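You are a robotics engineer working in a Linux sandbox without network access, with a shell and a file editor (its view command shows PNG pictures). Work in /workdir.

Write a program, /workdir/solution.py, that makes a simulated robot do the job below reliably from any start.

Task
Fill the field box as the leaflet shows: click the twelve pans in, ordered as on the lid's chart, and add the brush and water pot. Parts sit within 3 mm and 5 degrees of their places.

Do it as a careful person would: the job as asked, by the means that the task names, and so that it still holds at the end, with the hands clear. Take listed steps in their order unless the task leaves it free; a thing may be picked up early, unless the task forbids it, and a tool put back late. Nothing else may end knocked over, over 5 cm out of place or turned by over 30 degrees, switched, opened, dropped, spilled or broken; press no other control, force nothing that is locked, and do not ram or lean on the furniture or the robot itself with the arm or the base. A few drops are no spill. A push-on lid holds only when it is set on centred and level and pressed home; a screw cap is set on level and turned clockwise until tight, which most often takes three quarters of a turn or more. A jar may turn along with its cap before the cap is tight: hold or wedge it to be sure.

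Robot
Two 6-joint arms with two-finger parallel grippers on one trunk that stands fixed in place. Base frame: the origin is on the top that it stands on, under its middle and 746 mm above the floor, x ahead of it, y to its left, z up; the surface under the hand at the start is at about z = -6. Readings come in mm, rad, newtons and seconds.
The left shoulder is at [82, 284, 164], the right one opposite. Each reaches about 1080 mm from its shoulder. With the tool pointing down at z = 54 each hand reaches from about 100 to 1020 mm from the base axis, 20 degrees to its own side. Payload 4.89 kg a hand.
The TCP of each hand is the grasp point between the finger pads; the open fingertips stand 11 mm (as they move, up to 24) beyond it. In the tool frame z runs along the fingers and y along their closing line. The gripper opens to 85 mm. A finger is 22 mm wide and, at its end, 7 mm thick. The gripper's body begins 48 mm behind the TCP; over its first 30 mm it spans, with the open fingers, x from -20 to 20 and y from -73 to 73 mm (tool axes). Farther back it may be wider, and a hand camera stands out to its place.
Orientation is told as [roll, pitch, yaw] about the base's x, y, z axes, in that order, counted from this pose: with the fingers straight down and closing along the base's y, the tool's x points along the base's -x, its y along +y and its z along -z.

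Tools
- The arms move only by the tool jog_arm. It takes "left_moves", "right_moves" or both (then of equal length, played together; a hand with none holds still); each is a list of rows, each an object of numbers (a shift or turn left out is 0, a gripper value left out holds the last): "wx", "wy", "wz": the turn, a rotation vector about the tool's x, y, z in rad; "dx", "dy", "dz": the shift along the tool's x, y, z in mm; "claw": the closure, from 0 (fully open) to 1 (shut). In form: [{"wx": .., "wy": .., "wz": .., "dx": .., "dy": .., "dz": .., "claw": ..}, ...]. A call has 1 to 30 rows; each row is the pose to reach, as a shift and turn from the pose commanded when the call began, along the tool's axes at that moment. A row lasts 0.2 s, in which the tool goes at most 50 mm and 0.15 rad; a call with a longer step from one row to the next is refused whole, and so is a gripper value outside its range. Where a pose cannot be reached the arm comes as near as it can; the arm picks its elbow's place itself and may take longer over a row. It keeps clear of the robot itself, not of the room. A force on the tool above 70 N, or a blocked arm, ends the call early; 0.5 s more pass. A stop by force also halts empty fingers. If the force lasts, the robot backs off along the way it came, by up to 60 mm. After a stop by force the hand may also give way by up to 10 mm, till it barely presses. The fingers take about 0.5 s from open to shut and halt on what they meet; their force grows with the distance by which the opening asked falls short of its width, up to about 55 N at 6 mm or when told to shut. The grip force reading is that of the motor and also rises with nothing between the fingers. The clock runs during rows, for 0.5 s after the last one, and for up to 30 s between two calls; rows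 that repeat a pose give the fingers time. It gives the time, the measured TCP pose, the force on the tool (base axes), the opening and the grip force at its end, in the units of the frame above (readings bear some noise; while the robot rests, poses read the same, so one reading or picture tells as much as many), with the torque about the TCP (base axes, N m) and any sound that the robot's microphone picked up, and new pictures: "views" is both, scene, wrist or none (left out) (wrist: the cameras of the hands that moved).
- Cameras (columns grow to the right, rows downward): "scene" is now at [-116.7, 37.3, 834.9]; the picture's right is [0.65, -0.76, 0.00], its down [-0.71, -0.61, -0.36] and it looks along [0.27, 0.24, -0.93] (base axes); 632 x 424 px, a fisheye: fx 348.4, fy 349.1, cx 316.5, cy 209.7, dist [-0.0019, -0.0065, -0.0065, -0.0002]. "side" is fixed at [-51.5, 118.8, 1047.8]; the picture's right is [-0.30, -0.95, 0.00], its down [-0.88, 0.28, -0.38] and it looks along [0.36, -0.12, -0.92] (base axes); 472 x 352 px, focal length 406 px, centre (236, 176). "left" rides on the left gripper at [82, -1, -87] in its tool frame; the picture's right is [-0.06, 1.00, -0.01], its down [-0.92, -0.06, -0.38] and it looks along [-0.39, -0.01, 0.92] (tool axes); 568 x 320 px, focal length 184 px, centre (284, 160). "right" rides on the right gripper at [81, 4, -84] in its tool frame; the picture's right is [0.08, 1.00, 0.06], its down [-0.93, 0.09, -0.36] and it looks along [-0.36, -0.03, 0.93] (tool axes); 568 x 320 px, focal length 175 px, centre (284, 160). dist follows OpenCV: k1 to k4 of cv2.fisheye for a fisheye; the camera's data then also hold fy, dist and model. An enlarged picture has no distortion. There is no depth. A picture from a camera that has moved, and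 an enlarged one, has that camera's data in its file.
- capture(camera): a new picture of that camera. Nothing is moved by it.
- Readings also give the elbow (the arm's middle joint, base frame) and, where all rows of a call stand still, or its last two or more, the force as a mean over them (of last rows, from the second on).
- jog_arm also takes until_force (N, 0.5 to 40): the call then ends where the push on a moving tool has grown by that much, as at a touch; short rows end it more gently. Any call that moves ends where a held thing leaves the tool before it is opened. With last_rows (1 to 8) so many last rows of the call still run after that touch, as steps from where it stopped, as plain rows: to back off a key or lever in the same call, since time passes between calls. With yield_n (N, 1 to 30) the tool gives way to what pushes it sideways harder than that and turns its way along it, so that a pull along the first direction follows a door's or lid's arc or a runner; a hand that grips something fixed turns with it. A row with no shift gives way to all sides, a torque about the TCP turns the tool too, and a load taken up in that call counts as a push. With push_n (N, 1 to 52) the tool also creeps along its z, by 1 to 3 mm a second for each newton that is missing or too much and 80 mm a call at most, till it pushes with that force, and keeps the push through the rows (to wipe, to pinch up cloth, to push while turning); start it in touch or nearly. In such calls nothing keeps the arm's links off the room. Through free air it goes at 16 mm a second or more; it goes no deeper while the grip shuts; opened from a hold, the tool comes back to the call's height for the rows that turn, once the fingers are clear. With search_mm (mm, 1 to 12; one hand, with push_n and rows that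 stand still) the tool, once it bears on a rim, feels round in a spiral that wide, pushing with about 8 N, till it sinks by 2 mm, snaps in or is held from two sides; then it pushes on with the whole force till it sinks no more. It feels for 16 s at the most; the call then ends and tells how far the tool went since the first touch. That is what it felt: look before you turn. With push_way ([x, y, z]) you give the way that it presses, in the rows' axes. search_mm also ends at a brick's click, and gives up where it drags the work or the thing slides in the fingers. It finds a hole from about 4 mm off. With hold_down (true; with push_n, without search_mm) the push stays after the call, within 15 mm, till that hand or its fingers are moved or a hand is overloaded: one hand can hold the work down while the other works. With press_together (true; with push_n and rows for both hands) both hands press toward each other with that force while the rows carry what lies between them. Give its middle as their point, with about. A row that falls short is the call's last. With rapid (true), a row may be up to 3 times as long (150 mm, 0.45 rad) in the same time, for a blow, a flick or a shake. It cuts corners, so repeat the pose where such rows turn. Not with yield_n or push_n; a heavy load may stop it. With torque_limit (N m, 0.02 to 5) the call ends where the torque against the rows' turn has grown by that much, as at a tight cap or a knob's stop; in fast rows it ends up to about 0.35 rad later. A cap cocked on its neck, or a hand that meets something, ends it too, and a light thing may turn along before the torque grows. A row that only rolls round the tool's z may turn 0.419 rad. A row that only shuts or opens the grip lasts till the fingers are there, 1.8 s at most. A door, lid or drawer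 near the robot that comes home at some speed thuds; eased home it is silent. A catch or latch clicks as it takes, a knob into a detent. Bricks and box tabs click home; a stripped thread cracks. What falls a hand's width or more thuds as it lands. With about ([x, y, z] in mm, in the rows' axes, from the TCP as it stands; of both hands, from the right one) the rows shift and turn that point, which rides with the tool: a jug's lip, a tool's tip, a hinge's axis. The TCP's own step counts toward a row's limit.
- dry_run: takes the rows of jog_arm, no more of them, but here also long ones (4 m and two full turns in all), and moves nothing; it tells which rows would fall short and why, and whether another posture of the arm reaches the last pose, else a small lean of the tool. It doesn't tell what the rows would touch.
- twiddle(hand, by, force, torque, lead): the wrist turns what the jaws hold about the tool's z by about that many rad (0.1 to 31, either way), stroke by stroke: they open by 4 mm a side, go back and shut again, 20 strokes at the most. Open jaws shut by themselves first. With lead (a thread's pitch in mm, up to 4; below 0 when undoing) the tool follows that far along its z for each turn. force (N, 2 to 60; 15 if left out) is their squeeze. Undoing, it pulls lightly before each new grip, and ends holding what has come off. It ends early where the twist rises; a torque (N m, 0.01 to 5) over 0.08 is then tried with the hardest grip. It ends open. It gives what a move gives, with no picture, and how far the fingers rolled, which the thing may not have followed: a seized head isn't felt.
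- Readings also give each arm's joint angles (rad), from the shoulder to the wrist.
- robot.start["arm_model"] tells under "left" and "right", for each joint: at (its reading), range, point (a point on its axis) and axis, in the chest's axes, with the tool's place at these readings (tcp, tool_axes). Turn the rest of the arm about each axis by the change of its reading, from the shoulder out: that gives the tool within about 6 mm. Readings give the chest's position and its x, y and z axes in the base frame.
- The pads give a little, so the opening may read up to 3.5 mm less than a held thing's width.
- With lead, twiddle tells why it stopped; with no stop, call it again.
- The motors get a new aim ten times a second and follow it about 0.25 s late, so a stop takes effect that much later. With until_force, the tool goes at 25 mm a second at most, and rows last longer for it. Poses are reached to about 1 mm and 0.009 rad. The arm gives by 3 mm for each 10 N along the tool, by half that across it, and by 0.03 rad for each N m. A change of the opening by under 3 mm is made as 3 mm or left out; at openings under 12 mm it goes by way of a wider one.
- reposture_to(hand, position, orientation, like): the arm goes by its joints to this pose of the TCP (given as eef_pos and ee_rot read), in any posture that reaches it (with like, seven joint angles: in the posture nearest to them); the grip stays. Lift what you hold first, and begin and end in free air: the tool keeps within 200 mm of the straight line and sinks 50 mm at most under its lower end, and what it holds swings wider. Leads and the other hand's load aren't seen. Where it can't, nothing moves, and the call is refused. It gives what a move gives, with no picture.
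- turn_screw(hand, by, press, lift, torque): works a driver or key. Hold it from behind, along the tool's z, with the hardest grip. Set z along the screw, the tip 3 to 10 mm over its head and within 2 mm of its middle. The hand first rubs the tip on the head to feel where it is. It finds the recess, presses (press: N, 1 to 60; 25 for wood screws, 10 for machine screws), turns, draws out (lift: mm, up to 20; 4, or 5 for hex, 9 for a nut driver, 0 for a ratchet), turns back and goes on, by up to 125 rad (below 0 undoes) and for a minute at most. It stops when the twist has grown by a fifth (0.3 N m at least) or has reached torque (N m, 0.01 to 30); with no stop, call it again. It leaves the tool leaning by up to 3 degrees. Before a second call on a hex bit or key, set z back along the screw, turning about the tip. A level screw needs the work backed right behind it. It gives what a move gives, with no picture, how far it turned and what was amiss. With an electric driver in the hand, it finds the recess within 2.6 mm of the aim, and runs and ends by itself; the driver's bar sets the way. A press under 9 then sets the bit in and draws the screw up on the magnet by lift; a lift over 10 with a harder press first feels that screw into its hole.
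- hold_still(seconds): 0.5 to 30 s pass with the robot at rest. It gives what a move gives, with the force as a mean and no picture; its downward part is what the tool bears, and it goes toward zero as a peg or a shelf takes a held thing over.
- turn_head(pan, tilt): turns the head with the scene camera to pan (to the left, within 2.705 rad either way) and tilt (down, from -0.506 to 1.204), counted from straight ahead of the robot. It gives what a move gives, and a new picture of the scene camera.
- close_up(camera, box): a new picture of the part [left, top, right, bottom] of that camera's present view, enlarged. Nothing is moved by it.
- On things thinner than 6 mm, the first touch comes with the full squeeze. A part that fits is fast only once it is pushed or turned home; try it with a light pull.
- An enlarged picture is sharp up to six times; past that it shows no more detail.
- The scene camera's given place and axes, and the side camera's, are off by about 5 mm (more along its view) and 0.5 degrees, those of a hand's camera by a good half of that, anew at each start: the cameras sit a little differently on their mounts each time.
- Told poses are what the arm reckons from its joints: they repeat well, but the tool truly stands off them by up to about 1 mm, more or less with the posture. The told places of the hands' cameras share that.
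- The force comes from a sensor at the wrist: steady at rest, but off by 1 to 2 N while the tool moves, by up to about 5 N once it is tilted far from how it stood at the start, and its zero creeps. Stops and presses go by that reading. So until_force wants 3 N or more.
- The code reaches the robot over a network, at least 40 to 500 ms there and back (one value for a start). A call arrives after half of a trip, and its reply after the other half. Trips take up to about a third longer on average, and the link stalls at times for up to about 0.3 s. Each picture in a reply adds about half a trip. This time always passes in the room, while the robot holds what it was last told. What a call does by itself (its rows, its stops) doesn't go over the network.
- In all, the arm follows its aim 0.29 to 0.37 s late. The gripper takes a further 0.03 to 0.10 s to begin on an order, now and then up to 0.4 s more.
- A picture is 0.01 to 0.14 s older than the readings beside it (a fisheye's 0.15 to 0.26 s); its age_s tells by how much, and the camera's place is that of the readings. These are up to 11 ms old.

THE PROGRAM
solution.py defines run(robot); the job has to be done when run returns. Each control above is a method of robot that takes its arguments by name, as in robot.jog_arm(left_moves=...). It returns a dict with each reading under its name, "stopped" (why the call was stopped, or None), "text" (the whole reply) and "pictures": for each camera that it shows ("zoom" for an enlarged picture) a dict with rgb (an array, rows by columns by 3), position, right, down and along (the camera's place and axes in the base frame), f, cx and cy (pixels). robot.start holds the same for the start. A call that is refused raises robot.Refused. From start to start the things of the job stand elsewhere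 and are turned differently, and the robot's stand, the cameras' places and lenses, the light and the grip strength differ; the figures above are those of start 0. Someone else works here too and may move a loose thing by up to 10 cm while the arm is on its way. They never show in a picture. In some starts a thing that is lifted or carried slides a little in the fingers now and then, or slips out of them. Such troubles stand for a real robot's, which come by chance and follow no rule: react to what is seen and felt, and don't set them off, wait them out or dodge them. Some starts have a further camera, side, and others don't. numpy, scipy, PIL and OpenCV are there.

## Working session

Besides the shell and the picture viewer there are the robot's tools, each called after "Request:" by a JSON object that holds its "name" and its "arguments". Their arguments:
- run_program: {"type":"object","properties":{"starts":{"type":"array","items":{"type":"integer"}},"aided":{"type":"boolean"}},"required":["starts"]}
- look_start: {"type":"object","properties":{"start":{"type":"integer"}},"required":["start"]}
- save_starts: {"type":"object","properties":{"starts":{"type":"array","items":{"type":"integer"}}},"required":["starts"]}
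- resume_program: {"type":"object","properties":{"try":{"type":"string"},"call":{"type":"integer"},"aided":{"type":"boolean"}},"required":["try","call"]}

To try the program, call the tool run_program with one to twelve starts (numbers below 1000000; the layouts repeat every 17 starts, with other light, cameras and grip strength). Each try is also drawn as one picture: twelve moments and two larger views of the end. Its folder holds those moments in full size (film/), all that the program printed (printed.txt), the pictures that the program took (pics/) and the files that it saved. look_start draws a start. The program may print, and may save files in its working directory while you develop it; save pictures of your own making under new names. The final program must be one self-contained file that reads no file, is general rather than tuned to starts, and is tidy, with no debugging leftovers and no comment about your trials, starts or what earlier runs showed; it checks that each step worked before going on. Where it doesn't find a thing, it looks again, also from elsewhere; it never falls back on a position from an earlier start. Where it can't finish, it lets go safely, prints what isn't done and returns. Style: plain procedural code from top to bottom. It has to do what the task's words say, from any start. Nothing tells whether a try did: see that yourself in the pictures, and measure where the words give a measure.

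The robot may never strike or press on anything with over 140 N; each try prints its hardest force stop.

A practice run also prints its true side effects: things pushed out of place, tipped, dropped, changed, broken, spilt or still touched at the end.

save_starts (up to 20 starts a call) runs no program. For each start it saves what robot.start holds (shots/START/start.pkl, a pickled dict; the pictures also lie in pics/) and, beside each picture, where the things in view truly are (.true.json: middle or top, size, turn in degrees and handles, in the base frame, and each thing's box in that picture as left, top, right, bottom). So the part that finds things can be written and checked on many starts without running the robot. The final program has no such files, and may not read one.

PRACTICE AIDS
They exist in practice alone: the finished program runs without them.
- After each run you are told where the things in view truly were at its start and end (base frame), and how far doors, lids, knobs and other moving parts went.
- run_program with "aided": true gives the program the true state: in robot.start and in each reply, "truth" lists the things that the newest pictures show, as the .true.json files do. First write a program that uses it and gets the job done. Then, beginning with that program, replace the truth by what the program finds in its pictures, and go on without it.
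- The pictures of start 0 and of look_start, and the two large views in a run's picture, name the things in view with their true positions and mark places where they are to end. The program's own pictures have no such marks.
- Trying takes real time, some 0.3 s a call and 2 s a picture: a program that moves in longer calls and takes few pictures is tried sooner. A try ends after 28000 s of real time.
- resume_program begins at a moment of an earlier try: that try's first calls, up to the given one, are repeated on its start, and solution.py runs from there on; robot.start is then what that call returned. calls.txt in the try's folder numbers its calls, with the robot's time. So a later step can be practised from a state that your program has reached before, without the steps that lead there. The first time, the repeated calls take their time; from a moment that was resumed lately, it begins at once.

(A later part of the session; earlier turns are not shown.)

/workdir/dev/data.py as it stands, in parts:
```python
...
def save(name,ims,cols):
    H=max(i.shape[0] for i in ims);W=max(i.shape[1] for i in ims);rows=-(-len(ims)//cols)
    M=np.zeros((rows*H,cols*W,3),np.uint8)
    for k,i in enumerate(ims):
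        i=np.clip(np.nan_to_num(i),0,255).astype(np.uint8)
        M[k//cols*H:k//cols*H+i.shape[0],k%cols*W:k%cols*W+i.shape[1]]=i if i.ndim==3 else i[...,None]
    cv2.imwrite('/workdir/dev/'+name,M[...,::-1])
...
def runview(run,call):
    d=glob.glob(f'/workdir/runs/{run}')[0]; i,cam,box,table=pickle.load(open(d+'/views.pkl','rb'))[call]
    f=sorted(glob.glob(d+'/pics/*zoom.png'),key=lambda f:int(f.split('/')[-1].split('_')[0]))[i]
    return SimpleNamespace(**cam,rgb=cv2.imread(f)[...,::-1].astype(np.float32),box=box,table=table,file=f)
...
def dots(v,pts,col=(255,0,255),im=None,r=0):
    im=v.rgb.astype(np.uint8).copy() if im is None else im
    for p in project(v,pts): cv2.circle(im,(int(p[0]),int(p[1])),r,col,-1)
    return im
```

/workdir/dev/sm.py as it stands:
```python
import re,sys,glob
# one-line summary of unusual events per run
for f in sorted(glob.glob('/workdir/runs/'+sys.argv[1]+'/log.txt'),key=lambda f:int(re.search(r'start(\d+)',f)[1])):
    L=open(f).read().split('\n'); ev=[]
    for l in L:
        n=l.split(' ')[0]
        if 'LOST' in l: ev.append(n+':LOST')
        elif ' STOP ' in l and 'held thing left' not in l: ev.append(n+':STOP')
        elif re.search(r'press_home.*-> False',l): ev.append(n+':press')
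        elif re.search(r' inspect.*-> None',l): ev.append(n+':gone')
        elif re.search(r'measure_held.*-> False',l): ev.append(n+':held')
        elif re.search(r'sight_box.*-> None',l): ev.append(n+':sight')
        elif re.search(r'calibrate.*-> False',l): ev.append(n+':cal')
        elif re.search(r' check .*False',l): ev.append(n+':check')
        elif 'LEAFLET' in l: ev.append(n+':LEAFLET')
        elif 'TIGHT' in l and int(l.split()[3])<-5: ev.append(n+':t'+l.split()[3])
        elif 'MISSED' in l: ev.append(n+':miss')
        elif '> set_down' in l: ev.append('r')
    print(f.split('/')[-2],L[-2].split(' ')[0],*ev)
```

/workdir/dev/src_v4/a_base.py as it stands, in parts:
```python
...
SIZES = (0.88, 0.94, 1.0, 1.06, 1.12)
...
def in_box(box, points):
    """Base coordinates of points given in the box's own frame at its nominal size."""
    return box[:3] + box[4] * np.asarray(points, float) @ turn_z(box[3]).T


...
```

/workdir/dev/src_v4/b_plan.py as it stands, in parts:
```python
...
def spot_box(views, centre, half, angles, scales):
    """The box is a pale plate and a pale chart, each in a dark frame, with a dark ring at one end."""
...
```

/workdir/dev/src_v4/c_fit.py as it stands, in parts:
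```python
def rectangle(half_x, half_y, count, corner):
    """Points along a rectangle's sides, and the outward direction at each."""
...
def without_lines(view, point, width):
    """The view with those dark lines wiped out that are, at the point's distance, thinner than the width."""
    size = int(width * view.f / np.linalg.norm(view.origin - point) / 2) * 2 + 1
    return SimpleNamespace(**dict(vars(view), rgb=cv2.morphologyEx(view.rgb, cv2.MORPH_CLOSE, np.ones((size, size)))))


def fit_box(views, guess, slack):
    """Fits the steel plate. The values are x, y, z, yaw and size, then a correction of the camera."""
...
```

```bash
cd /workdir/dev; cat src/f_job.py; cat build.sh; cat debug.py
```

```text
def grip_on(job, part, thing, hand, turn, lean, slide, spare):
    """One way to take the thing. It is direct if, so held, it can go into the box or, if it has tumbled, be rolled."""
    shape, s = SHAPES[thing.kind], job.box[4]
    crosswise = thing.kind != 'pot' and abs(np.sin(turn)) > 0.5
    width = s * (np.ptp(shape.ends) if crosswise else shape.width)
    along = slide - 13 * lean
    if thing.kind in ROLLED:
        direct = turn == 0 and lean < 0 and slide == -5 and np.hypot(*thing.pose[3:5]) < 0.3
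    else:
        direct = not (crosswise or lean or slide)
        along += direct * part.off_centre * (SIDE[hand] if thing.kind == 'pan' else np.cos(turn))
    depth = shape.grip_depth * s - 9 * abs(lean)
    tips = chained(chained(thing.pose, level_pose([0, 0, 0], turn)), np.array([along, 0, -depth, 0, lean, 0]))
    pose = chained(tips, level_pose([0, 0, fingertip(width)], 0))
    return SimpleNamespace(hand=hand, pose=pose, width=width, direct=direct, lean=lean, slide=slide, spare=spare)


def approach(job, part, thing):
    """Chooses the best grip within reach and takes the open hand above it."""
    points = obstacles(job, thing)

    def cost(grip):
        arm_room = min(arm_gap(job, grip.hand, raised(grip.pose, up), points) for up in (0, HOVER))
        finger_room = finger_gap(grip.pose, grip.width + grip.spare, np.vstack([points, thing.rims]))
        swing = abs(unwound(job, grip.hand, grip.pose)[5] - job.pose[grip.hand][5])
        misses = [np.cos(grip.pose[5] - pose[5]) ** 2 + np.allclose(grip.pose[3:], pose[3:], atol=0.15)
                  for pose in job.missed if apart(pose, grip.pose) < 25]
        return (3 * (not grip.direct) + 3 * abs(grip.lean) + (grip.slide != 0) - 0.2 * grip.spare + 0.1 * swing
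                + 0.5 * (job.busy != grip.hand) + np.clip(-SIDE[grip.hand] * thing.pose[1] / 80, 0, 2)
                + 0.5 * max(5 - arm_room, 0) + 2 * max(1.5 + len(misses) - finger_room, 0) + 6 * (finger_room < -1)
                + 2 * sum(misses))

    shape = SHAPES[thing.kind]
    turns = np.linspace(0, 2 * np.pi, shape.turns, endpoint=False)
    grips = [grip_on(job, part, thing, *choice) for choice in product(SIDE, turns, LEANS, shape.slides, (10, 4))]
    for grip in sorted(grips, key=cost):
        if travel(job, grip.hand, raised(grip.pose, HOVER), WIDE, [grip.pose]):
            return grip
    raise RuntimeError(f'the {part.name} is out of reach')


def rims_near(job, view, thing, half):
    """Points on the trays' rims round the thing. A tray's outline is its foot from outside, its rim from inside."""
    known = np.vstack([obstacles(job) - [0, 0, down] for down in (0, 5, 10)]
                      + [share * outline_of(job, other.kind, other.pose) + (1 - share) * other.pose[:3]
                         for other in job.things for share in (0.2, 0.6)])
    rims = []
    for height, side in ((job.table, -1), (job.table + TRAY_RIM, 1)):
        plan = plan_of([view], np.r_[thing.pose[:2], height], (half, half), 1.0)
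        warmth = cv2.GaussianBlur(np.log((plan.rgb[..., 0] + 8) / (plan.rgb[..., 2] + 8)), (0, 0), 1)
        slope = np.stack([*np.gradient(warmth)[::-1], 0 * warmth], -1)
        steep = np.linalg.norm(slope, axis=-1)
        edge = plan.seen & (steep > 0.09) & (side * (slope * (plan.points - view.origin)).sum(-1) > 0)
        points, outward = plan.points[edge], slope[edge] / steep[edge][:, None]
        new = (cdist(points, on_level(view, project(view, known), height)).min(1) > 4) & ~over_box(job, points)
        rims += [points[new], points[new] - 4 * outward[new]]
    return np.vstack(rims) * [1, 1, 0] + [0, 0, job.table + TRAY_RIM]


def ground_under(job, thing):
    """Points on the table, the tray or the box's floor round the thing."""
    foot = chained(thing.pose, level_pose([0, 0, -SHAPES[thing.kind].height * job.box[4]], 0))
    height = min(outline_of(job, thing.kind, foot)[:, 2].min(), job.box[2])
    return np.r_[foot[:2], height] + np.array(list(product(range(-30, 31, 3), range(-30, 31, 3), [0])))


def measure_upright(job, views, thing):
    sight = views[-1].origin - thing.pose[:3]
    slack = [5, 5, 10, 0.3 * (thing.kind == 'pan'), 0.3, 0.2]
    fits = [FITS[thing.kind](views, thing.pose + level_pose(sight * up / sight[2], 0), slack, job.box[4])
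            for up in (0, 8, 16)]
    thing.pose, quality = max(fits, key=lambda fit: fit[1])
    if quality < 0.55 or thing.kind == 'pot' and thing.pose[2] < job.table + 30 * job.box[4]:
        forget(job, thing)
        return None
    return thing


def measure_tumbled(job, hand, views, thing):
    """Takes more views from all round, and fits a block to them."""
    yaw = job.pose[hand][5]
    for turn in (1.6, 3.1, -1.6):
        stand = level_pose(thing.pose[:3] + [0, 0, HOVER + 20], yaw + turn)
        if arm_gap(job, hand, stand, job.leaflet) > 10 and travel(job, hand, stand):
            views = views + [look(job, hand, thing.pose[:3] + circle(70))]
    seeds = np.r_[thing.pose[:2], job.table] + np.array(list(product(*[range(-12, 13, 4)] * 2, range(6, 27, 5))))
    for found, score in tumbled_pans(job, views, seeds, thing.pose[5]):
        if score > 0.2:
            view = max(views, key=lambda view: placed(inverse(found.pose), view.origin)[2])
            top, quality = fit_pan([view], found.pose, [3, 3, 3, 0.2, 0.2, 0.1], job.box[4])
            found.gaps = colour_gaps(job, view, top)
            if found.kind == 'back' and quality > 0.7 and found.gaps.min() < 0.2:
                found.kind, found.pose = 'pan', top
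            job.things.append(found)
            return found
    return None


def inspect(job, hand, thing):
    """Measures the thing under the hand from two sides or more; gives None if it is not there."""
    above, views = job.pose[hand], []
    half = 110 if thing.kind == 'brush' else 70
    stands = [chained(above, level_pose([0, aside, 0], 0)) for aside in (-45, 45)]
    for stand in sorted(stands, key=lambda stand: -min(arm_gap(job, hand, stand, job.leaflet), 40) - stand[2]):
        if travel(job, hand, stand):
            views.append(look(job, hand, thing.pose[:3] + circle(half)))
            break
    travel(job, hand, above)
    views.append(look(job, hand, thing.pose[:3] + circle(half)))
    forget(job, thing)
    kind, reach = ('pan', 18) if thing.kind in ROLLED else (thing.kind, 30)
    seen = notice(job, views[-1:], np.r_[thing.pose[:2], job.table], (half, half), [kind])
    found = min(seen, key=lambda other: apart(other.pose, thing.pose), default=None)
    if found and apart(found.pose, thing.pose) < reach:
        found = measure_upright(job, views, found)
    elif thing.kind in ROLLED or kind == 'pan' and (from_slips(job, thing) < 120 or doubts_on(job, thing)):
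        found = measure_tumbled(job, hand, views, thing)
    else:
        found = None
    if not found:
        job.doubts.append(thing)
        job.missed.append(above)
        return None
    if found.kind != 'brush' and np.hypot(*found.pose[3:5]) < 0.13:
        found.pose[3:5] = 0
    found.rims = np.vstack([rims_near(job, views[-1], found, half - 25), ground_under(job, found)])
    return found


def pick_up(job, part, thing):
    """Looks at the thing closely and lifts it; tells whether it is in the hand."""
    thing = inspect(job, approach(job, part, thing).hand, thing)
    if not thing or wanted(job, part) is not thing:
        return False
    if part.clicked and apart(thing.pose, place_of(job, part)) < 9:
        part.done = True
        forget(job, thing)
        return False
    grip = approach(job, part, thing)
    hand = grip.hand
    shift(job, hand, chained(grip.pose, level_pose([0, 0, 30], 0)), grip.width + grip.spare)
    short = lower(job, hand, grip.pose, 3)
    if short < 2:
        shift(job, hand, raised(grip.pose, short + 0.5 if job.reading['stopped'] else 0), grip.width - SQUEEZE)
    if short >= 2 or abs(width_of(job, hand) - grip.width) > 2.2:
        if width_of(job, hand) < grip.width - 2.2:
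            job.doubts.append(thing)
        job.missed.append(grip.pose)
        let_go(job, hand, grip.width + grip.spare)
        return False
    job.held = SimpleNamespace(thing=thing, grip=grip, pose=chained(inverse(job.pose[hand]), thing.pose))
    forget(job, thing)
    shift(job, hand, raised(grip.pose, HOVER), step=20, settle=0)
    return still_held(job)


def still_held(job):
    if job.held and width_of(job, job.held.grip.hand) < job.held.grip.width - 2.4:
        job.slips.append(job.pose[job.held.grip.hand])
        job.held = None
    return job.held is not None


def let_go(job, hand, opening):
    shift(job, hand, job.pose[hand], opening)
    job.held = None
    shift(job, hand, raised(job.pose[hand], HOVER), step=15, settle=0)


def measure_held(job):
    """Looks how the thing sits in the fingers; tells whether it could be made out."""
    hand, kind = job.held.grip.hand, job.held.thing.kind
    tool = job.pose[hand]
    guess = chained(tool, job.held.pose)
    view = look(job, hand, guess[:3] + circle(25 - SHAPES[kind].ends[0]))
    slack = [4, 4, 0.3, 0, 0.005, 0.05] if kind == 'brush' else [4, 4, 6, 0.02, 0.3, 0.05]
    pose, quality = FITS[kind]([view], guess, slack, job.box[4])
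    if quality > 0.55:
        job.held.pose = chained(inverse(tool), pose)
    return quality > 0.55


def tool_for(job, pose):
    """The tool's pose that puts the held thing at this pose, or at one that looks the same."""
    hand, kind = job.held.grip.hand, job.held.thing.kind
    turns = np.linspace(0, 2 * np.pi, {'pan': 2, 'brush': 1, 'pot': 72}[kind], endpoint=False)
    tools = [chained(chained(pose, level_pose([0, 0, 0], turn)), inverse(job.held.pose)) for turn in turns]
    return max(tools, key=lambda tool: SIDE[hand] * np.cos(tool[5] - pose[5]))


def set_down(job, part):
    """Puts the held thing on a clear spot where a direct grip can take it, and rolls it on if it has tumbled."""
    hand, thing = job.held.grip.hand, job.held.thing
    shape, points = SHAPES[thing.kind], obstacles(job)
    clutter = np.vstack([points, job.clutter])[:, :2]
    roll = ROLL * (thing.kind in ROLLED and job.held.grip.direct)
    height = job.table + job.box[4] * (shape.height * np.cos(roll) + shape.ends[1] * np.sin(roll))
    job.awkward.append(thing.pose)
    options = []
    for x, y, yaw in product(range(180, 441, 20), range(-300, 301, 20), np.arange(4) * np.pi / 2):
        spot = level_pose([x, y, height], yaw)
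        if from_arms(job, spot[:3]) < 290 or over_box(job, spot[:3]):
            continue
        goal = chained(spot + [0, 0, 0, 0, roll, 0], inverse(job.held.pose))
        there = SimpleNamespace(kind=thing.kind, pose=spot)
        again = grip_on(job, part, there, hand, 0, -0.35 * (thing.kind in ROLLED), 0, 0).pose
        room = cdist(outline_of(job, thing.kind, spot)[::4, :2], clutter).min()
        arm_room = min(arm_gap(job, hand, pose, points) for pose in (goal, again))
        swing = abs(unwound(job, hand, goal)[5] - job.pose[hand][5])
        cost = (max(30 - room, 0) + max(15 - arm_room, 0) + 0.02 * np.hypot(x - 330, y - SIDE[hand] * 150)
                + 0.5 * swing + 5 * sum(apart(spot, pose) < 30 for pose in job.awkward))
        options.append((cost, yaw, goal, again))
    while options:
        _, yaw, goal, again = min(options, key=lambda option: option[0])
        options = [option for option in options if option[1] != yaw or apart(option[2], goal) > 50]
        if travel(job, hand, raised(goal, HOVER), onward=[goal, again]):
            if lower(job, hand, raised(goal, -6), 3) < 20 and still_held(job):
                thing.pose, thing.rims = level_pose(placed(job.pose[hand], job.held.pose[:3]), yaw), NOWHERE
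                thing.kind = ROLLED[thing.kind] if roll else thing.kind
                job.things.insert(0, thing)
                let_go(job, hand, width_of(job, hand) + 10)
                return
            shift(job, hand, raised(goal, HOVER), settle=0)
        if not still_held(job):
            return
    put_back(job)


def put_back(job):
    """Lets go of what is held where it was taken from."""
    if still_held(job):
        grip = job.held.grip
        travel(job, grip.hand, raised(grip.pose, HOVER))
        lower(job, grip.hand, raised(job.pose[grip.hand], job.table - job.pose[grip.hand][2]), 3)
        let_go(job, grip.hand, grip.width + grip.spare)


def press_home(job, part, goal):
    """Lowers the part into its place and presses, a pan till it clicks; tells whether it is home."""
    hand = job.held.grip.hand
    job.heard = ''
    if not shift(job, hand, raised(goal, 16)):
        return False
    if part.kind == 'pot':
        shift(job, hand, raised(goal, 14), 0)
    unloaded = force_on(job, hand)
    on_edge = lower(job, hand, raised(goal, -4), 1.5) > 7
    if part.kind == 'pan':
        shift(job, hand, job.pose[hand], 0, settle=1)
    elif part.kind == 'pot' and on_edge:
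        shift(job, hand, job.pose[hand], push_n=8, search_mm=5)
    aim = job.pose[hand][:3]
    for _ in range(16):
        sunk = job.pose[hand][2] - goal[2] < 3.5
        force = force_on(job, hand) - unloaded
        enough = 15 if not sunk else 60 if part.kind == 'pan' else 0
        if 'snap' in job.heard or not still_held(job) or force[2] > enough:
            break
        # The arm bends sideways under the load, so each step also gives way to the side force.
        step = np.r_[force[:2] / 6, -2.2]
        shift(job, hand, job.pose[hand] + level_pose(step, 0), settle=0)
        aim = job.pose[hand][:3] if job.reading['stopped'] else aim + step
    shift(job, hand, job.pose[hand] + level_pose(job.pose[hand][:3] - aim, 0), step=4, settle=0)
    part.clicked = part.kind == 'pan' and 'snap' in job.heard
    return part.clicked if part.kind == 'pan' else sunk


def put_in(job, part):
    """Carries the held part to its place and seats it, or else sets it down to be taken anew."""
    hand = job.held.grip.hand
    for _ in range(2 if job.held.grip.direct and job.held.thing.kind == part.kind else 0):
        goal = tool_for(job, place_of(job, part))
        height = goal[2] - job.box[2] + HOVER - 5
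        if not (sight_box(job, hand, goal[5] - job.box[3], height) and still_held(job) and measure_held(job)):
            break
        goal = tool_for(job, place_of(job, part))
        depth = place_of(job, part)[2] - goal[2] + fingertip(job.held.grip.width) + 11 * abs(goal[4])
        if abs(goal[3:5]).max() > 0.15 or not 0.45 < depth / SHAPES[part.kind].grip_depth / job.box[4] < 1.58:
            break
        if shift(job, hand, raised(goal, 35), settle=0) and press_home(job, part, goal):
            let_go(job, hand, width_of(job, hand) + 6)
            return True
        shift(job, hand, np.r_[job.pose[hand][:2], goal[2] + HOVER, job.pose[hand][3:]], step=15)
        if not still_held(job):
            break
    if still_held(job):
        set_down(job, part)
    return False


def check(job, parts):
    """Looks whether these parts sit in their places."""
    hand = job.busy or 'right'
    if not sight_box(job, hand, np.pi * (hand == 'right'), 100, WIDE):
        raise RuntimeError('the box is not to be seen any more')
    for part in parts:
        place = place_of(job, part)
        if part.kind == 'pot':
            travel(job, hand, job.pose[hand] + level_pose(place[:3] - job.box[:3], 0))
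        view = look(job, hand, place[:3] + circle(25 - SHAPES[part.kind].ends[0]))
        pose, quality = FITS[part.kind]([view], place, [3, 3, 0.5, 0.02, 0.05, 0.1], job.box[4])
        miss = chained(inverse(place), pose)
        part.done = quality > 0.55 and np.linalg.norm(miss[:3]) < 2.5 and np.linalg.norm(miss[3:]) < 0.08


def fill_in(job, part):
    """Brings the part into its place, however often it has to be looked for and taken anew."""
    job.missed, job.awkward, job.doubts = [], [], []
    if apart(job.box, job.earlier.box) + 150 * abs(wrap(job.box[3] - job.earlier.box[3])) > 4:
        job.earlier = SimpleNamespace(views=head_views(job), box=job.box)
    for _ in range(25):
        if pick_up(job, part, search(job, part)) and put_in(job, part):
            check(job, [part])
        if part.done:
            return
    raise RuntimeError(f'the {part.name} would not go in')


def list_parts():
    """The parts in the leaflet's order, each with its place in the box."""
    parts = [dict(kind='pan', name=f'pan {column + 1} of the {"back" if row > 0 else "front"} row', seat=seat,
                  place=[(column - 2.5) * 23.6, 30.2 * row, 11], off_centre=OFF_CENTRE[column])
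             for seat, (row, column) in enumerate(SEATS)]
    parts.append(dict(kind='brush', name='brush', place=[-20.2, 0, 12.7], off_centre=8))
    parts.append(dict(kind='pot', name='water pot', place=[114.7, 0, 31.6], off_centre=0))
    return [SimpleNamespace(done=False, clicked=False, **part) for part in parts]


def begin(robot):
    job = SimpleNamespace(robot=robot, reading=robot.start, heard='', parts=list_parts(), things=[], held=None,
                          busy=None, trail=[], box=None, table=0.0, leaflet=NOWHERE, clutter=None, ends={},
                          missed=[], awkward=[], doubts=[], slips=[], earlier=None,
                          pose={}, shoulder={}, lens={}, fix={}, gauge={}, chart={})
    for hand in SIDE:
        job.pose[hand] = read_pose(job, hand)
        job.shoulder[hand] = np.add(robot.start['chest position'], robot.start['arm_model'][hand]['point'][0])
        view = as_view(robot.start['pictures'].get(hand) or robot.capture(camera=hand)['pictures'][hand])
        axes = tool_axes(job.pose[hand])
        view.origin, view.axes = axes.T @ (view.origin - job.pose[hand][:3]), axes.T @ view.axes
        job.lens[hand] = view
    return job


def attempt(job, step, *details):
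    """Does one step; if it can't be finished, says why and frees the hand."""
    try:
        step(job, *details)
        return True
    except (RuntimeError, job.robot.Refused) as trouble:
        print('Trouble:', trouble)
        put_back(job)
        return False


def run(robot):
    job = begin(robot)
    missing = job.parts
    if attempt(job, set_up):
        for _ in range(3):
            for part in missing:
                attempt(job, fill_in, part)
            attempt(job, check, [part for part in job.parts if part.done])
            missing = [part for part in job.parts if not part.done]
            if not missing:
                break
    for hand in SIDE:
        park(job, hand)
    print('Not in place: ' + ', '.join(part.name for part in missing) if missing else 'The field box is filled.')
cd /workdir/dev; if [ "$1" = final ]; then cat src/*.py > ../solution.py; else cat src/*.py debug.py $1 > ../solution.py; fi; python3 -m py_compile ../solution.py; wc -l ../solution.py


import time as _time, pickle as _pickle
np.set_printoptions(suppress=True, precision=2, linewidth=250, floatmode='maxprec')
_LOG = open('log.txt', 'w'); _T = {}; _J = []; _N = [0]; _PICS = [0]
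def _log(*a): print(_N[0], *a, file=_LOG, flush=True)
def _f(v):
    if isinstance(v, np.ndarray): return '[' + ' '.join(f'{x:.1f}' if i < 3 else f'{x:.3f}' for i, x in enumerate(v.ravel()[:11])) + ']'
    if isinstance(v, (float, np.floating)): return f'{v:.2f}'
    if isinstance(v, (tuple, list)): return '(' + ', '.join(map(_f, v)) + ')'
    if isinstance(v, SimpleNamespace):
        d = vars(v)
        if 'robot' in d: return ''
        if 'rgb' in d: return f"view{d.get('call', '')}"
        if 'name' in d: return v.name
        if 'rims' in d: return f'{v.kind}{_f(v.pose)}' + (f'#{v.gaps.argmin()}:{v.gaps.min():.2f}/{np.sort(v.gaps)[1]:.2f}' if v.kind == 'pan' else '') + _err(v.kind, v.pose)
        if 'slide' in d: return f'grip {v.hand} w{v.width:.0f} yaw {v.pose[5]:.2f} lean {v.lean} slide {v.slide} sp {v.spare} {v.direct}'
    return str(v)[:30]
def _err(kind, pose):
    c = placed(pose, _J[0].box[4] * np.array({'pan': [0, 0, -5.2], 'brush': [20.2, 0, 0], 'pot': [0, 0, -15.6], 'back': [0, 0, -5.2], 'flank': [0, 0, -9.5], 'end': [0, 0, -15]}[kind]))
    ts = [t for n, t in _T.items() if n.endswith('pan' if kind in ROLLED else kind)]
    if not ts: return ''
    t = min(ts, key=lambda t: np.linalg.norm(c - t['centre']))
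    return f" ERR {t['name'][:6]} {_f(c - t['centre'])} {np.degrees(wrap(pose[5] - np.radians(t['yaw']), np.pi if kind == 'pan' else 2 * np.pi)):.0f} tilt {t['tilt']}"
def _wrap(name, before=False, extra=None):
    fn = globals()[name]
    def g(*a, **k):
        if before: _log('>', name, *map(_f, a))
        t = _time.process_time(); r = fn(*a, **k); t = _time.process_time() - t
        _log(name, *map(_f, a), '->', _f(r), extra(a, r) if extra else '', f'({t:.1f}s)' if t > 2 and not before else '')
        return r
    globals()[name] = g
for _n in 'approach inspect press_home lower'.split(): _wrap(_n)
for _n in 'fill_in set_down put_in pick_up'.split(): _wrap(_n, _n in ('fill_in', 'set_down'))
for _n in 'sight_box follow_box find_box'.split(): _wrap(_n, extra=lambda a, r: _f(a[0].box))
_wrap('calibrate', extra=lambda a, r: _f(a[0].box) + _f(a[0].fix.get(a[1])))
_wrap('map_room', extra=lambda a, r: _f(a[0].leaflet[14:15]) + _f(list(a[0].ends.values())) + str(len(a[0].clutter)))
_wrap('check', extra=lambda a, r: str([p.done for p in a[1]]).replace('np.', ''))
_wrap('measure_held', extra=lambda a, r: _f(a[0].held.pose))
_notice = notice
def notice(job, views, *a):
    r = _notice(job, views, *a); _log('notice', _f(views[:1]), len(r), *['\n      ' + _f(t) for t in r]); return r
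for _k in FITS:
    def _g(views, guess, slack, s, k=_k, fn=FITS[_k]):
        r = fn(views, guess, slack, s); _FITS.append((k, [v.call for v in views], guess, slack, s, r, dict(_T))); _log('   fit', k, _f(views), 'moved', _f(chained(inverse(guess), r[0])), 'q', _f(r[1]), _err(k, r[0])); return r
    FITS[_k] = _g
_look = look
def look(job, cam, pts):
    v = _look(job, cam, pts); v.call = _N[0]; _VIEWS[v.call] = (_PICS[0], {k: x for k, x in vars(v).items() if k != 'rgb'}, None if job.box is None else job.box.copy(), job.table); _PICS[0] += 1; return v
_FITS = []; _VIEWS = {}; _V = [0]
_press = press_home
def press_home(*a):
    _V[0] = 1
    try: return _press(*a)
    finally: _V[0] = 0
_begin = begin
def begin(robot):
    job = _begin(robot); _J.append(job)
    class Spy:
        Refused = robot.Refused
        def __getattr__(s, n):
            def f(**k):
                _N[0] += 1; r = getattr(robot, n)(**k)
                for t in r.get('truth', []): _T[t['name']] = t
                h = 'left' if 'left_moves' in k else 'right'
                if n == 'dry_run' and 'fall short' in r['text']: _log('   dry', r['text'][27:90].replace('\n', ' '))
                if 'search_mm' in k: _log('SEARCH', r['text'][:300].replace('\n', ' '))
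                if n == 'jog_arm':
                    F = r[h + '_wrist_force']
                    if r['stopped'] or r.get('heard') or np.linalg.norm(F) > 4 or _V[0]:
                        _log('   jog', h, r[h + '_eef_pos'], F, r[h + '_width'], str(r.get('heard') or '').upper(), 'touch' if 'as much as' in str(r['stopped']) else 'STOP ' + r['stopped'][:130] if r['stopped'] else '')
                return r
            return f
    job.robot = Spy(); return job
_run = run
def run(robot):
    try: _run(robot)
    finally: _pickle.dump(_VIEWS, open('views.pkl', 'wb')); _pickle.dump(_FITS, open('fits.pkl', 'wb'))

_still = still_held
def still_held(job):
    held = job.held; r = _still(job)
    if held and not r:
        _log('LOST', held.thing.kind, _f(job.pose[held.grip.hand]), 'from', _f(held.thing.pose), 'boxXY', _f((job.pose[held.grip.hand][:3] - job.box[:3]) @ turn_z(job.box[3])))
    return r
_fill = fill_in
_NAMES = dict(zip([(r, c) for r in (1, -1) for c in range(6)], 'primrose,marigold,vermilion,magenta,violet,cobalt,turquoise,leaf green,buff,sepia,slate,lamp black'.split(',')))
def _true(part): return _T.get({'brush': 'travel brush', 'pot': 'steel water pot'}.get(part.kind) or _NAMES[SEATS[part.seat]] + ' paint pan')
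_nt = notice_tumbled
def notice_tumbled(job, views):
    t = _time.process_time(); _nt(job, views); _log('notice_tumbled', _f(views[:1]), _f([t for t in job.things if t.kind in ROLLED]), f'({_time.process_time() - t:.0f}s)', 'TRUE', [(n[:5], t['centre'], t['tilt']) for n, t in _T.items() if n.endswith('pan') and t['tilt'] > 8])
_tp = tumbled_pans
def tumbled_pans(job, views, seeds, yaw):
    r = _tp(job, views, seeds, yaw)
    if r and (r[0][1] > 0.25 or len(views) > 1): _log('   blocks', _f(views), len(seeds), _f(r[0]))
    return r
_pick = pick_up
def pick_up(job, *a):
    n = len(job.missed); r = _pick(job, *a)
    if len(job.missed) > n: _log('MISSED')
    if r: _log('   width', width_of(job, job.busy), _f(job.held.grip.width), job.reading[job.busy + '_grasp_force'])
    return r
_let = let_go
def let_go(job, hand, *a):
    _log('   let_go width', width_of(job, hand)); return _let(job, hand, *a)
_move = move; _LEAF = [None]
def move(job, hand, goals, *a, **k):
    P = split_way(job.pose[hand], goals, 25, 0.15)
    G = np.array([(lambda b, r: cdist(b, job.leaflet).min(1) - r)(*arm_balls(job, hand, p)) for p in P])
    if G.min() < 3: _log('   TIGHT', hand, f'{G.min():.0f} ball', G.min(0).argmin(), _f(P[G.min(1).argmin()]))
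    t = _T.get('field box leaflet')
    if t and t['centre'] != _LEAF[0]:
        if _LEAF[0]: _log('LEAFLET MOVED', _LEAF[0], t['centre'])
        _LEAF[0] = t['centre']
    return _move(job, hand, goals, *a, **k)
```

```bash
cd /workdir; ls; ls runs 2>/dev/null | tail -15; cat dev/lg.sh; python3 dev/sm.py '034*'; sh dev/lg.sh 034_start14 0 90 200
```

```text
__pycache__
dev
pics
runs
shots
solution.py
start0
031_start16
032_start1
033_start10
033_start3
033_start4
033_start5
033_start7
033_start8
034_start11
034_start12
034_start13
034_start14
034_start15
034_start16
035_start11
# lg.sh run from to
awk -v a=$2 -v b=$3 '/^[0-9]/{n=$1} n>=a && n<=b' /workdir/runs/$1/log.txt | grep -v '^      ' | grep -v ' dry ' | grep -v 'map_room' | sed 's/(view[0-9]*, view[0-9]*, view.*view[0-9]*)/(scene)/; s/ of the / /; s/ row//; s/0\.000/0/g; s/^\([0-9]* approach\).*->/\1/; s/^\([0-9]* inspect\).*->/\1/; s/  */ /g' | cut -c1-${4:-150}
034_start11 1027 53:STOP r r 433:sight 433:LOST 467:miss 492:miss 515:miss 539:miss 564:miss 588:miss 613:miss 637:miss 661:miss 685:miss 708:miss 732:miss 756:miss 780:miss 804:miss 828:miss 853:miss 878:miss 903:miss 927:miss 951:miss 976:miss 1002:miss 1027:miss
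034_start12 1081 r r 443:sight 443:LOST r r r 856:held r r r 897:LOST
034_start13 802 r 255:press 370:press 371:LOST
034_start14 908 37:cal 104:sight 104:cal 134:STOP 602:gone 602:miss r r r r r
034_start15 718 r 417:LEAFLET 527:miss 546:gone 546:miss 690:STOP
034_start16 663 338:miss 356:gone 356:miss 434:miss 449:miss r r
13 find_box -> True [292.0 -62.0 0.0 -1.571 1.060] (13.6s)
16 follow_box (view16) 0 (0.88, 0.94, 1.00, 1.06, 1.12) -> True [294.0 -70.0 0.0 -1.571 1.060] 
16 sight_box left 1.57 230 85 -> view16 [295.8 -72.1 0.0 -1.565 1.065] 
19 follow_box (view19) 0 (0.88, 0.94, 1.00, 1.06, 1.12) -> True [295.8 -72.1 0.0 -1.565 1.060] 
19 sight_box left 0 100 85 -> view19 [296.0 -71.7 0.0 -1.566 1.077] 
23 follow_box (view23) 0 (0.88, 0.94, 1.00, 1.06, 1.12) -> True [298.0 -69.7 0.0 -1.566 1.060] 
23 sight_box left 3.14 100 85 -> view23 [298.2 -71.5 0.0 -1.565 1.076] 
27 jog left [296.9, -59.1, 35.3] [-0.1, -0.1, 0.2] 0.0 touch
27 lower left [297.0 -59.0 12.4 0 0 1.581] 1.20 -> 22.91 
31 follow_box (view31) 0 (0.88, 0.94, 1.00, 1.06, 1.12) -> True [240.2 -41.5 0.0 -1.669 1.060] 
34 follow_box (view34) -> True [240.2 -39.5 0.0 -1.704 1.060] 
37 follow_box (view37) 0 (0.88, 0.94, 1.00, 1.06, 1.12) -> True [242.2 -39.5 0.0 -1.704 1.060] 
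37 sight_box left 3.14 100 85 -> view37 [242.0 -41.0 0.0 -1.685 1.075] (2.1s)
37 calibrate left -> False [242.0 -41.0 0.0 -1.685 1.075]None (4.9s)
47 find_box -> True [236.0 -32.0 0.0 -1.676 1.060] (12.1s)
50 follow_box (view50) 0 (0.88, 0.94, 1.00, 1.06, 1.12) -> True [240.0 -42.0 0.0 -1.676 1.060] 
50 sight_box left 1.57 230 85 -> view50 [239.4 -41.0 0.0 -1.686 1.065] 
53 follow_box (view53) 0 (0.88, 0.94, 1.00, 1.06, 1.12) -> True [241.4 -41.0 0.0 -1.686 1.060] 
53 sight_box left 0 100 85 -> view53 [239.6 -40.2 0.0 -1.686 1.077] 
57 follow_box (view57) 0 (0.88, 0.94, 1.00, 1.06, 1.12) -> True [243.6 -40.2 0.0 -1.686 1.060] 
57 sight_box left 3.14 100 85 -> view57 [241.9 -40.9 0.0 -1.686 1.076] 
61 jog left [241.9, -28.3, 25.9] [-0.4, -0.2, 1.2] 0.0 touch
61 lower left [242.1 -28.0 12.2 0 0 1.456] 1.20 -> 13.71 
65 follow_box (view65) 0 (0.88, 0.94, 1.00, 1.06, 1.12) -> True [241.9 -40.9 0.0 -1.686 1.060] 
68 follow_box (view68) -> True [241.9 -40.9 0.0 -1.686 1.060] 
71 follow_box (view71) 0 (0.88, 0.94, 1.00, 1.06, 1.12) -> True [241.9 -40.9 0.0 -1.686 1.060] 
71 sight_box left 3.14 100 85 -> view71 [241.8 -40.8 0.0 -1.685 1.076] (2.2s)
71 calibrate left -> True [240.7 -40.5 2.5 -1.685 1.049][2.5 1.1 2.8 0 -0.005 -0.002] (5.0s)
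76 follow_box (view76) 0 (0.88, 0.94, 1.00, 1.06, 1.12) -> True [240.7 -36.5 2.5 -1.685 1.060] 
76 sight_box right 1.57 230 85 -> view76 [240.6 -35.9 2.5 -1.682 1.054] 
79 follow_box (view79) 0 (0.88, 0.94, 1.00, 1.06, 1.12) -> True [244.6 -39.9 2.5 -1.682 1.060] 
79 sight_box right 0 100 85 -> view79 [244.7 -39.9 2.5 -1.682 1.057] 
83 follow_box (view83) 0 (0.88, 0.94, 1.00, 1.06, 1.12) -> True [236.7 -37.9 2.5 -1.682 1.060] 
86 follow_box (view86) -> True [234.7 -37.9 2.5 -1.682 1.060] 
89 follow_box (view89) 0 (0.88, 0.94, 1.00, 1.06, 1.12) -> True [234.7 -37.9 2.5 -1.682 1.060] 
```

```bash
cd /workdir/dev; cat data.py ed.py pv.py sm.py; sh lg.sh 034_start14 83 140 200
```

```text
import pickle,glob,re,numpy as np,sys,cv2
np.set_printoptions(suppress=True,linewidth=200,precision=2)
for f in sorted(glob.glob('/workdir/dev/src/*.py')): exec(compile(open(f).read(),f,'exec'))
def sets(only=None):
    fs=sorted(glob.glob('/workdir/runs/*/D.pkl'),key=lambda f:int(re.search(r'start(\d+)',f)[1]))
    for f in fs:
        n=int(re.search(r'start(\d+)',f)[1])
        if only and n not in only: continue
        P=pickle.load(open(f,'rb'))['pics']
        for v in P.values(): v.rgb=v.rgb.astype(np.float32)
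        yield n,P
def save(name,ims,cols):
    H=max(i.shape[0] for i in ims);W=max(i.shape[1] for i in ims);rows=-(-len(ims)//cols)
    M=np.zeros((rows*H,cols*W,3),np.uint8)
    for k,i in enumerate(ims):
        i=np.clip(np.nan_to_num(i),0,255).astype(np.uint8)
        M[k//cols*H:k//cols*H+i.shape[0],k%cols*W:k%cols*W+i.shape[1]]=i if i.ndim==3 else i[...,None]
    cv2.imwrite('/workdir/dev/'+name,M[...,::-1])
import json
def load(path):
    d=json.load(open(path.replace('.png','.json'))); d['rgb']=cv2.imread(path)[...,::-1]; return as_view(d)
def runview(run,call):
    d=glob.glob(f'/workdir/runs/{run}')[0]; i,cam,box,table=pickle.load(open(d+'/views.pkl','rb'))[call]
    f=sorted(glob.glob(d+'/pics/*zoom.png'),key=lambda f:int(f.split('/')[-1].split('_')[0]))[i]
    return SimpleNamespace(**cam,rgb=cv2.imread(f)[...,::-1].astype(np.float32),box=box,table=table,file=f)
def fits(runs,kind):
    for d in sorted(glob.glob(f'/workdir/runs/{runs}/fits.pkl')):
        run=d.split('/')[-2]; last=None
        for k,calls,guess,slack,s,r,T in pickle.load(open(d,'rb')):
            if k==kind and calls!=last: yield run,calls,[runview(run,c) for c in calls],guess,slack,s,r,T
            last=calls
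def dots(v,pts,col=(255,0,255),im=None,r=0):
    im=v.rgb.astype(np.uint8).copy() if im is None else im
    for p in project(v,pts): cv2.circle(im,(int(p[0]),int(p[1])),r,col,-1)
    return im
import glob
def rep(old,new,count=1):
    hits=[f for f in glob.glob('/workdir/dev/src/*.py') if old in open(f).read()]
    assert len(hits)==1,(len(hits),old)
    s=open(hits[0]).read(); assert count==0 or s.count(old)==count,(s.count(old),old)
    open(hits[0],'w').write(s.replace(old,new))
def fn(name,new):
    import re
    for f in glob.glob('/workdir/dev/src/*.py'):
        s=open(f).read(); m=re.search(r'^def '+name+r'\(.*?(?=\n\n\n|\n?\Z)',s,flags=re.S|re.M)
        if m:
            open(f,'w').write(s[:m.start()]+new.strip('\n')+s[m.end():] if new.strip() else s[:m.start()-3]+s[m.end():] if m.start()>3 else s[:m.start()]+s[m.end()+3:]); return
    raise KeyError(name)
from data import *
# pv.py run cols call...
def one(c):
    run,c=c.split(':') if ':' in c else (sys.argv[1],c)
    V=pickle.load(open(glob.glob(f'/workdir/runs/{run}')[0]+'/views.pkl','rb')); k=min(V,key=lambda k:abs(k-int(c)))
    im=runview(run,k).rgb.astype(np.uint8).copy()
    if im.shape[0]>330: im=cv2.resize(im,None,fx=320/im.shape[0],fy=320/im.shape[0],interpolation=cv2.INTER_AREA)
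    return cv2.putText(im,f'{run[4:]} {k}',(3,12),0,.45,(255,255,0),1)
save('a.png',[one(c) for c in sys.argv[3:]],int(sys.argv[2]))
import re,sys,glob
# one-line summary of unusual events per run
for f in sorted(glob.glob('/workdir/runs/'+sys.argv[1]+'/log.txt'),key=lambda f:int(re.search(r'start(\d+)',f)[1])):
    L=open(f).read().split('\n'); ev=[]
    for l in L:
        n=l.split(' ')[0]
        if 'LOST' in l: ev.append(n+':LOST')
        elif ' STOP ' in l and 'held thing left' not in l: ev.append(n+':STOP')
        elif re.search(r'press_home.*-> False',l): ev.append(n+':press')
        elif re.search(r' inspect.*-> None',l): ev.append(n+':gone')
        elif re.search(r'measure_held.*-> False',l): ev.append(n+':held')
        elif re.search(r'sight_box.*-> None',l): ev.append(n+':sight')
        elif re.search(r'calibrate.*-> False',l): ev.append(n+':cal')
        elif re.search(r' check .*False',l): ev.append(n+':check')
        elif 'LEAFLET' in l: ev.append(n+':LEAFLET')
        elif 'TIGHT' in l and int(l.split()[3])<-5: ev.append(n+':t'+l.split()[3])
        elif 'MISSED' in l: ev.append(n+':miss')
        elif '> set_down' in l: ev.append('r')
    print(f.split('/')[-2],L[-2].split(' ')[0],*ev)
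83 follow_box (view83) 0 (0.88, 0.94, 1.00, 1.06, 1.12) -> True [236.7 -37.9 2.5 -1.682 1.060] 
86 follow_box (view86) -> True [234.7 -37.9 2.5 -1.682 1.060] 
89 follow_box (view89) 0 (0.88, 0.94, 1.00, 1.06, 1.12) -> True [234.7 -37.9 2.5 -1.682 1.060] 
92 follow_box (view92) -> True [234.7 -37.9 2.5 -1.682 1.060] 
95 follow_box (view95) 0 (0.88, 0.94, 1.00, 1.06, 1.12) -> True [234.7 -37.9 2.5 -1.682 1.060] 
98 follow_box (view98) -> True [234.7 -37.9 2.5 -1.682 1.060] 
101 follow_box (view101) 0 (0.88, 0.94, 1.00, 1.06, 1.12) -> True [234.7 -37.9 2.5 -1.682 1.060] 
104 follow_box (view104) -> True [234.7 -37.9 2.5 -1.682 1.060] 
104 sight_box right 3.14 100 85 -> None [234.7 -37.9 2.5 -1.682 1.060] (5.6s)
104 calibrate right -> False [234.7 -37.9 2.5 -1.682 1.060]None (7.2s)
114 find_box -> True [238.0 -32.0 -3.8 -1.676 1.060] (12.8s)
117 follow_box (view117) 0 (0.88, 0.94, 1.00, 1.06, 1.12) -> True [240.0 -36.0 -3.8 -1.676 1.060] 
117 sight_box right 1.57 230 85 -> view117 [241.7 -36.3 -3.8 -1.682 1.074] 
120 follow_box (view120) 0 (0.88, 0.94, 1.00, 1.06, 1.12) -> True [243.7 -42.3 -3.8 -1.682 1.120] 
120 sight_box right 0 100 85 -> view120 [244.4 -42.9 -3.8 -1.682 1.095] 
124 follow_box (view124) 0 (0.88, 0.94, 1.00, 1.06, 1.12) -> True [234.4 -34.9 -3.8 -1.682 1.120] 
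127 follow_box (view127) -> True [232.4 -36.9 -3.8 -1.682 1.120] 
130 follow_box (view130) 0 (0.88, 0.94, 1.00, 1.06, 1.12) -> True [236.4 -34.9 -3.8 -1.682 1.120] 
130 sight_box right 3.14 100 85 -> view130 [237.4 -36.8 -3.8 -1.681 1.093] (2.2s)
134 jog right [242.0, -27.0, 26.6] [0.4, 0.2, -0.1] 0.0 STOP stopped in 10 (right hand): the force on the tool passed its limit at 70 N (the readings are from after the stop); the command
134 lower right [242.3 -27.3 10.7 0 0 1.447] 1.20 -> 15.88 
138 follow_box (view138) 0 (0.88, 0.94, 1.00, 1.06, 1.12) -> True [235.4 -34.8 -3.8 -1.681 1.120] 
138 sight_box right 3.14 100 85 -> view138 [237.1 -36.6 -3.8 -1.681 1.096] 
138 calibrate right -> True [240.7 -39.8 3.2 -1.694 1.048][-2.4 0.7 0.9 -0 -0.007 0.011] (4.6s)
```

```bash
cd /workdir/dev; cat > t1.py <<'E'
from data import *
for c in (65,71,83,89,95,101,124,130):
    v=runview('034_start14',c); box=v.box
    slack=[9,9,0,0.1,0.05]
    a=fit_box([v],box,slack)
    sp=spot_box([v],box[:3],(200,200),box[3]+np.radians(np.arange(-44,45,2)),SIZES)
    g=np.r_[sp[0],sp[1],sp[3]]
    b=fit_box([v],g,slack); b2=fit_box([v],b[0][:5],slack); a2=fit_box([v],a[0][:5],slack)
    print(c,box,'\n  ',a[0][:5],a[1],a2[1],'| spot',g,b[0][:5],b[1],b2[0][:5],b2[1])
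E
python3 t1.py; python3 pv.py 034_start14 2 83 89 130 138
```

```text
65 [241.9  -40.9    0.    -1.69   1.08] 
   [240.58 -39.06   0.    -1.69   1.09] 0 0 | spot [241.9  -40.9    0.    -1.69   1.06] [240.58 -39.06   0.    -1.69   1.09] 0 [240.57 -39.05   0.    -1.69   1.09] 0
71 [241.9  -40.9    0.    -1.69   1.06] 
   [241.82 -40.76   0.    -1.69   1.08] 40 4 | spot [241.9  -40.9    0.    -1.69   1.06] [241.82 -40.76   0.    -1.69   1.08] 40 [241.78 -39.18   0.    -1.69   1.09] 4
83 [244.74 -39.89   2.55  -1.68   1.06] 
   [243.71 -39.05   2.55  -1.68   1.07] 0 0 | spot [236.74 -37.89   2.55  -1.68   1.06] [236.26 -38.22   2.55  -1.68   1.07] 0 [236.26 -38.22   2.55  -1.68   1.07] 0
89 [234.74 -37.89   2.55  -1.68   1.06] 
   [236.06 -38.03   2.55  -1.68   1.07] 0 0 | spot [234.74 -37.89   2.55  -1.68   1.06] [236.06 -38.03   2.55  -1.68   1.07] 0 [236.06 -38.03   2.55  -1.68   1.07] 0
95 [234.74 -37.89   2.55  -1.68   1.06] 
   [236.1  -37.78   2.55  -1.68   1.07] 0 0 | spot [234.74 -37.89   2.55  -1.68   1.06] [236.1  -37.78   2.55  -1.68   1.07] 0 [236.09 -37.78   2.55  -1.68   1.07] 0
101 [234.74 -37.89   2.55  -1.68   1.06] 
   [236.12 -38.02   2.55  -1.68   1.07] 0 0 | spot [234.74 -37.89   2.55  -1.68   1.06] [236.12 -38.02   2.55  -1.68   1.07] 0 [236.13 -38.03   2.55  -1.68   1.07] 0
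124 [244.44 -42.91  -3.75  -1.68   1.1 ] 
   [243.67 -35.73  -3.75  -1.68   1.11] 0 0 | spot [234.44 -34.91  -3.75  -1.68   1.12] [235.92 -34.87  -3.75  -1.68   1.11] 0 [235.92 -34.87  -3.75  -1.68   1.11] 0
130 [232.44 -36.91  -3.75  -1.68   1.12] 
   [237.39 -36.79  -3.75  -1.68   1.09] 40 40 | spot [236.44 -34.91  -3.75  -1.68   1.12] [237.39 -36.8   -3.75  -1.68   1.09] 40 [237.39 -36.8   -3.75  -1.68   1.09] 40
```

View /workdir/dev/a.png

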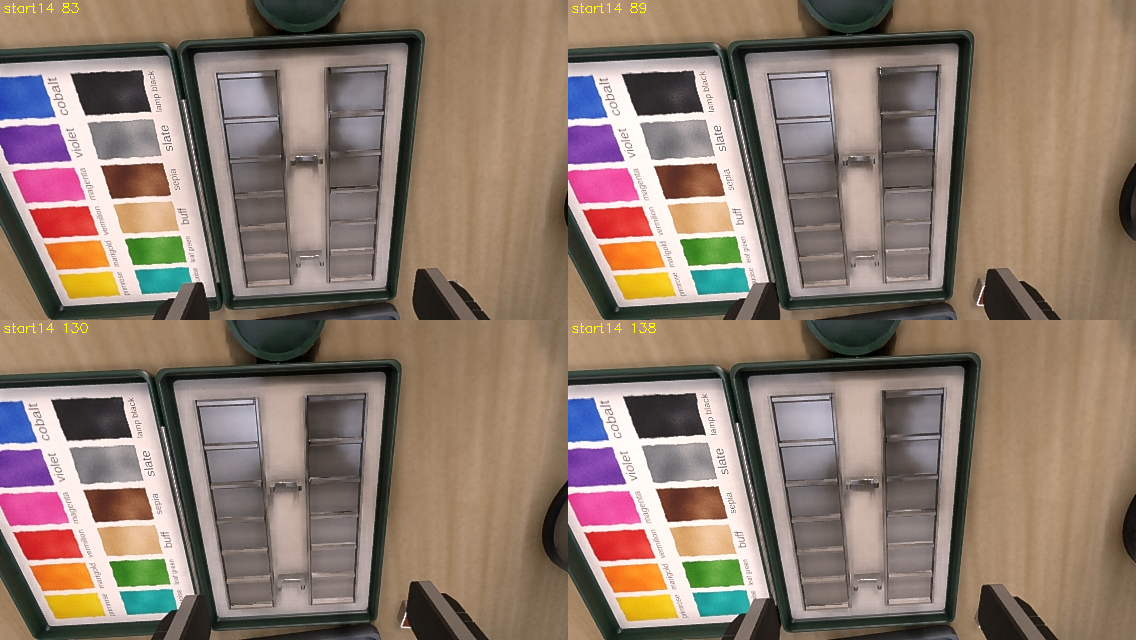

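```bash
cd /workdir/dev; cat > t1.py <<'E'
from data import *
ims=[]
for c in (65,89):
    v=runview('034_start14',c); box=v.box
    slack=[9,9,0,0.1,0.05]
    a=fit_box([v],box,slack)
    w=without_lines(v,box[:3],3.3)
    for u in (v,w):
        im=dots(u,in_box(a[0],rectangle(83,57.85,40,4)[0]))
        ims.append(cv2.resize(im[:,140:440],None,fx=2,fy=2,interpolation=cv2.INTER_NEAREST))
save('a.png',ims,2)
E
python3 t1.py
```

```text
(no output)
```

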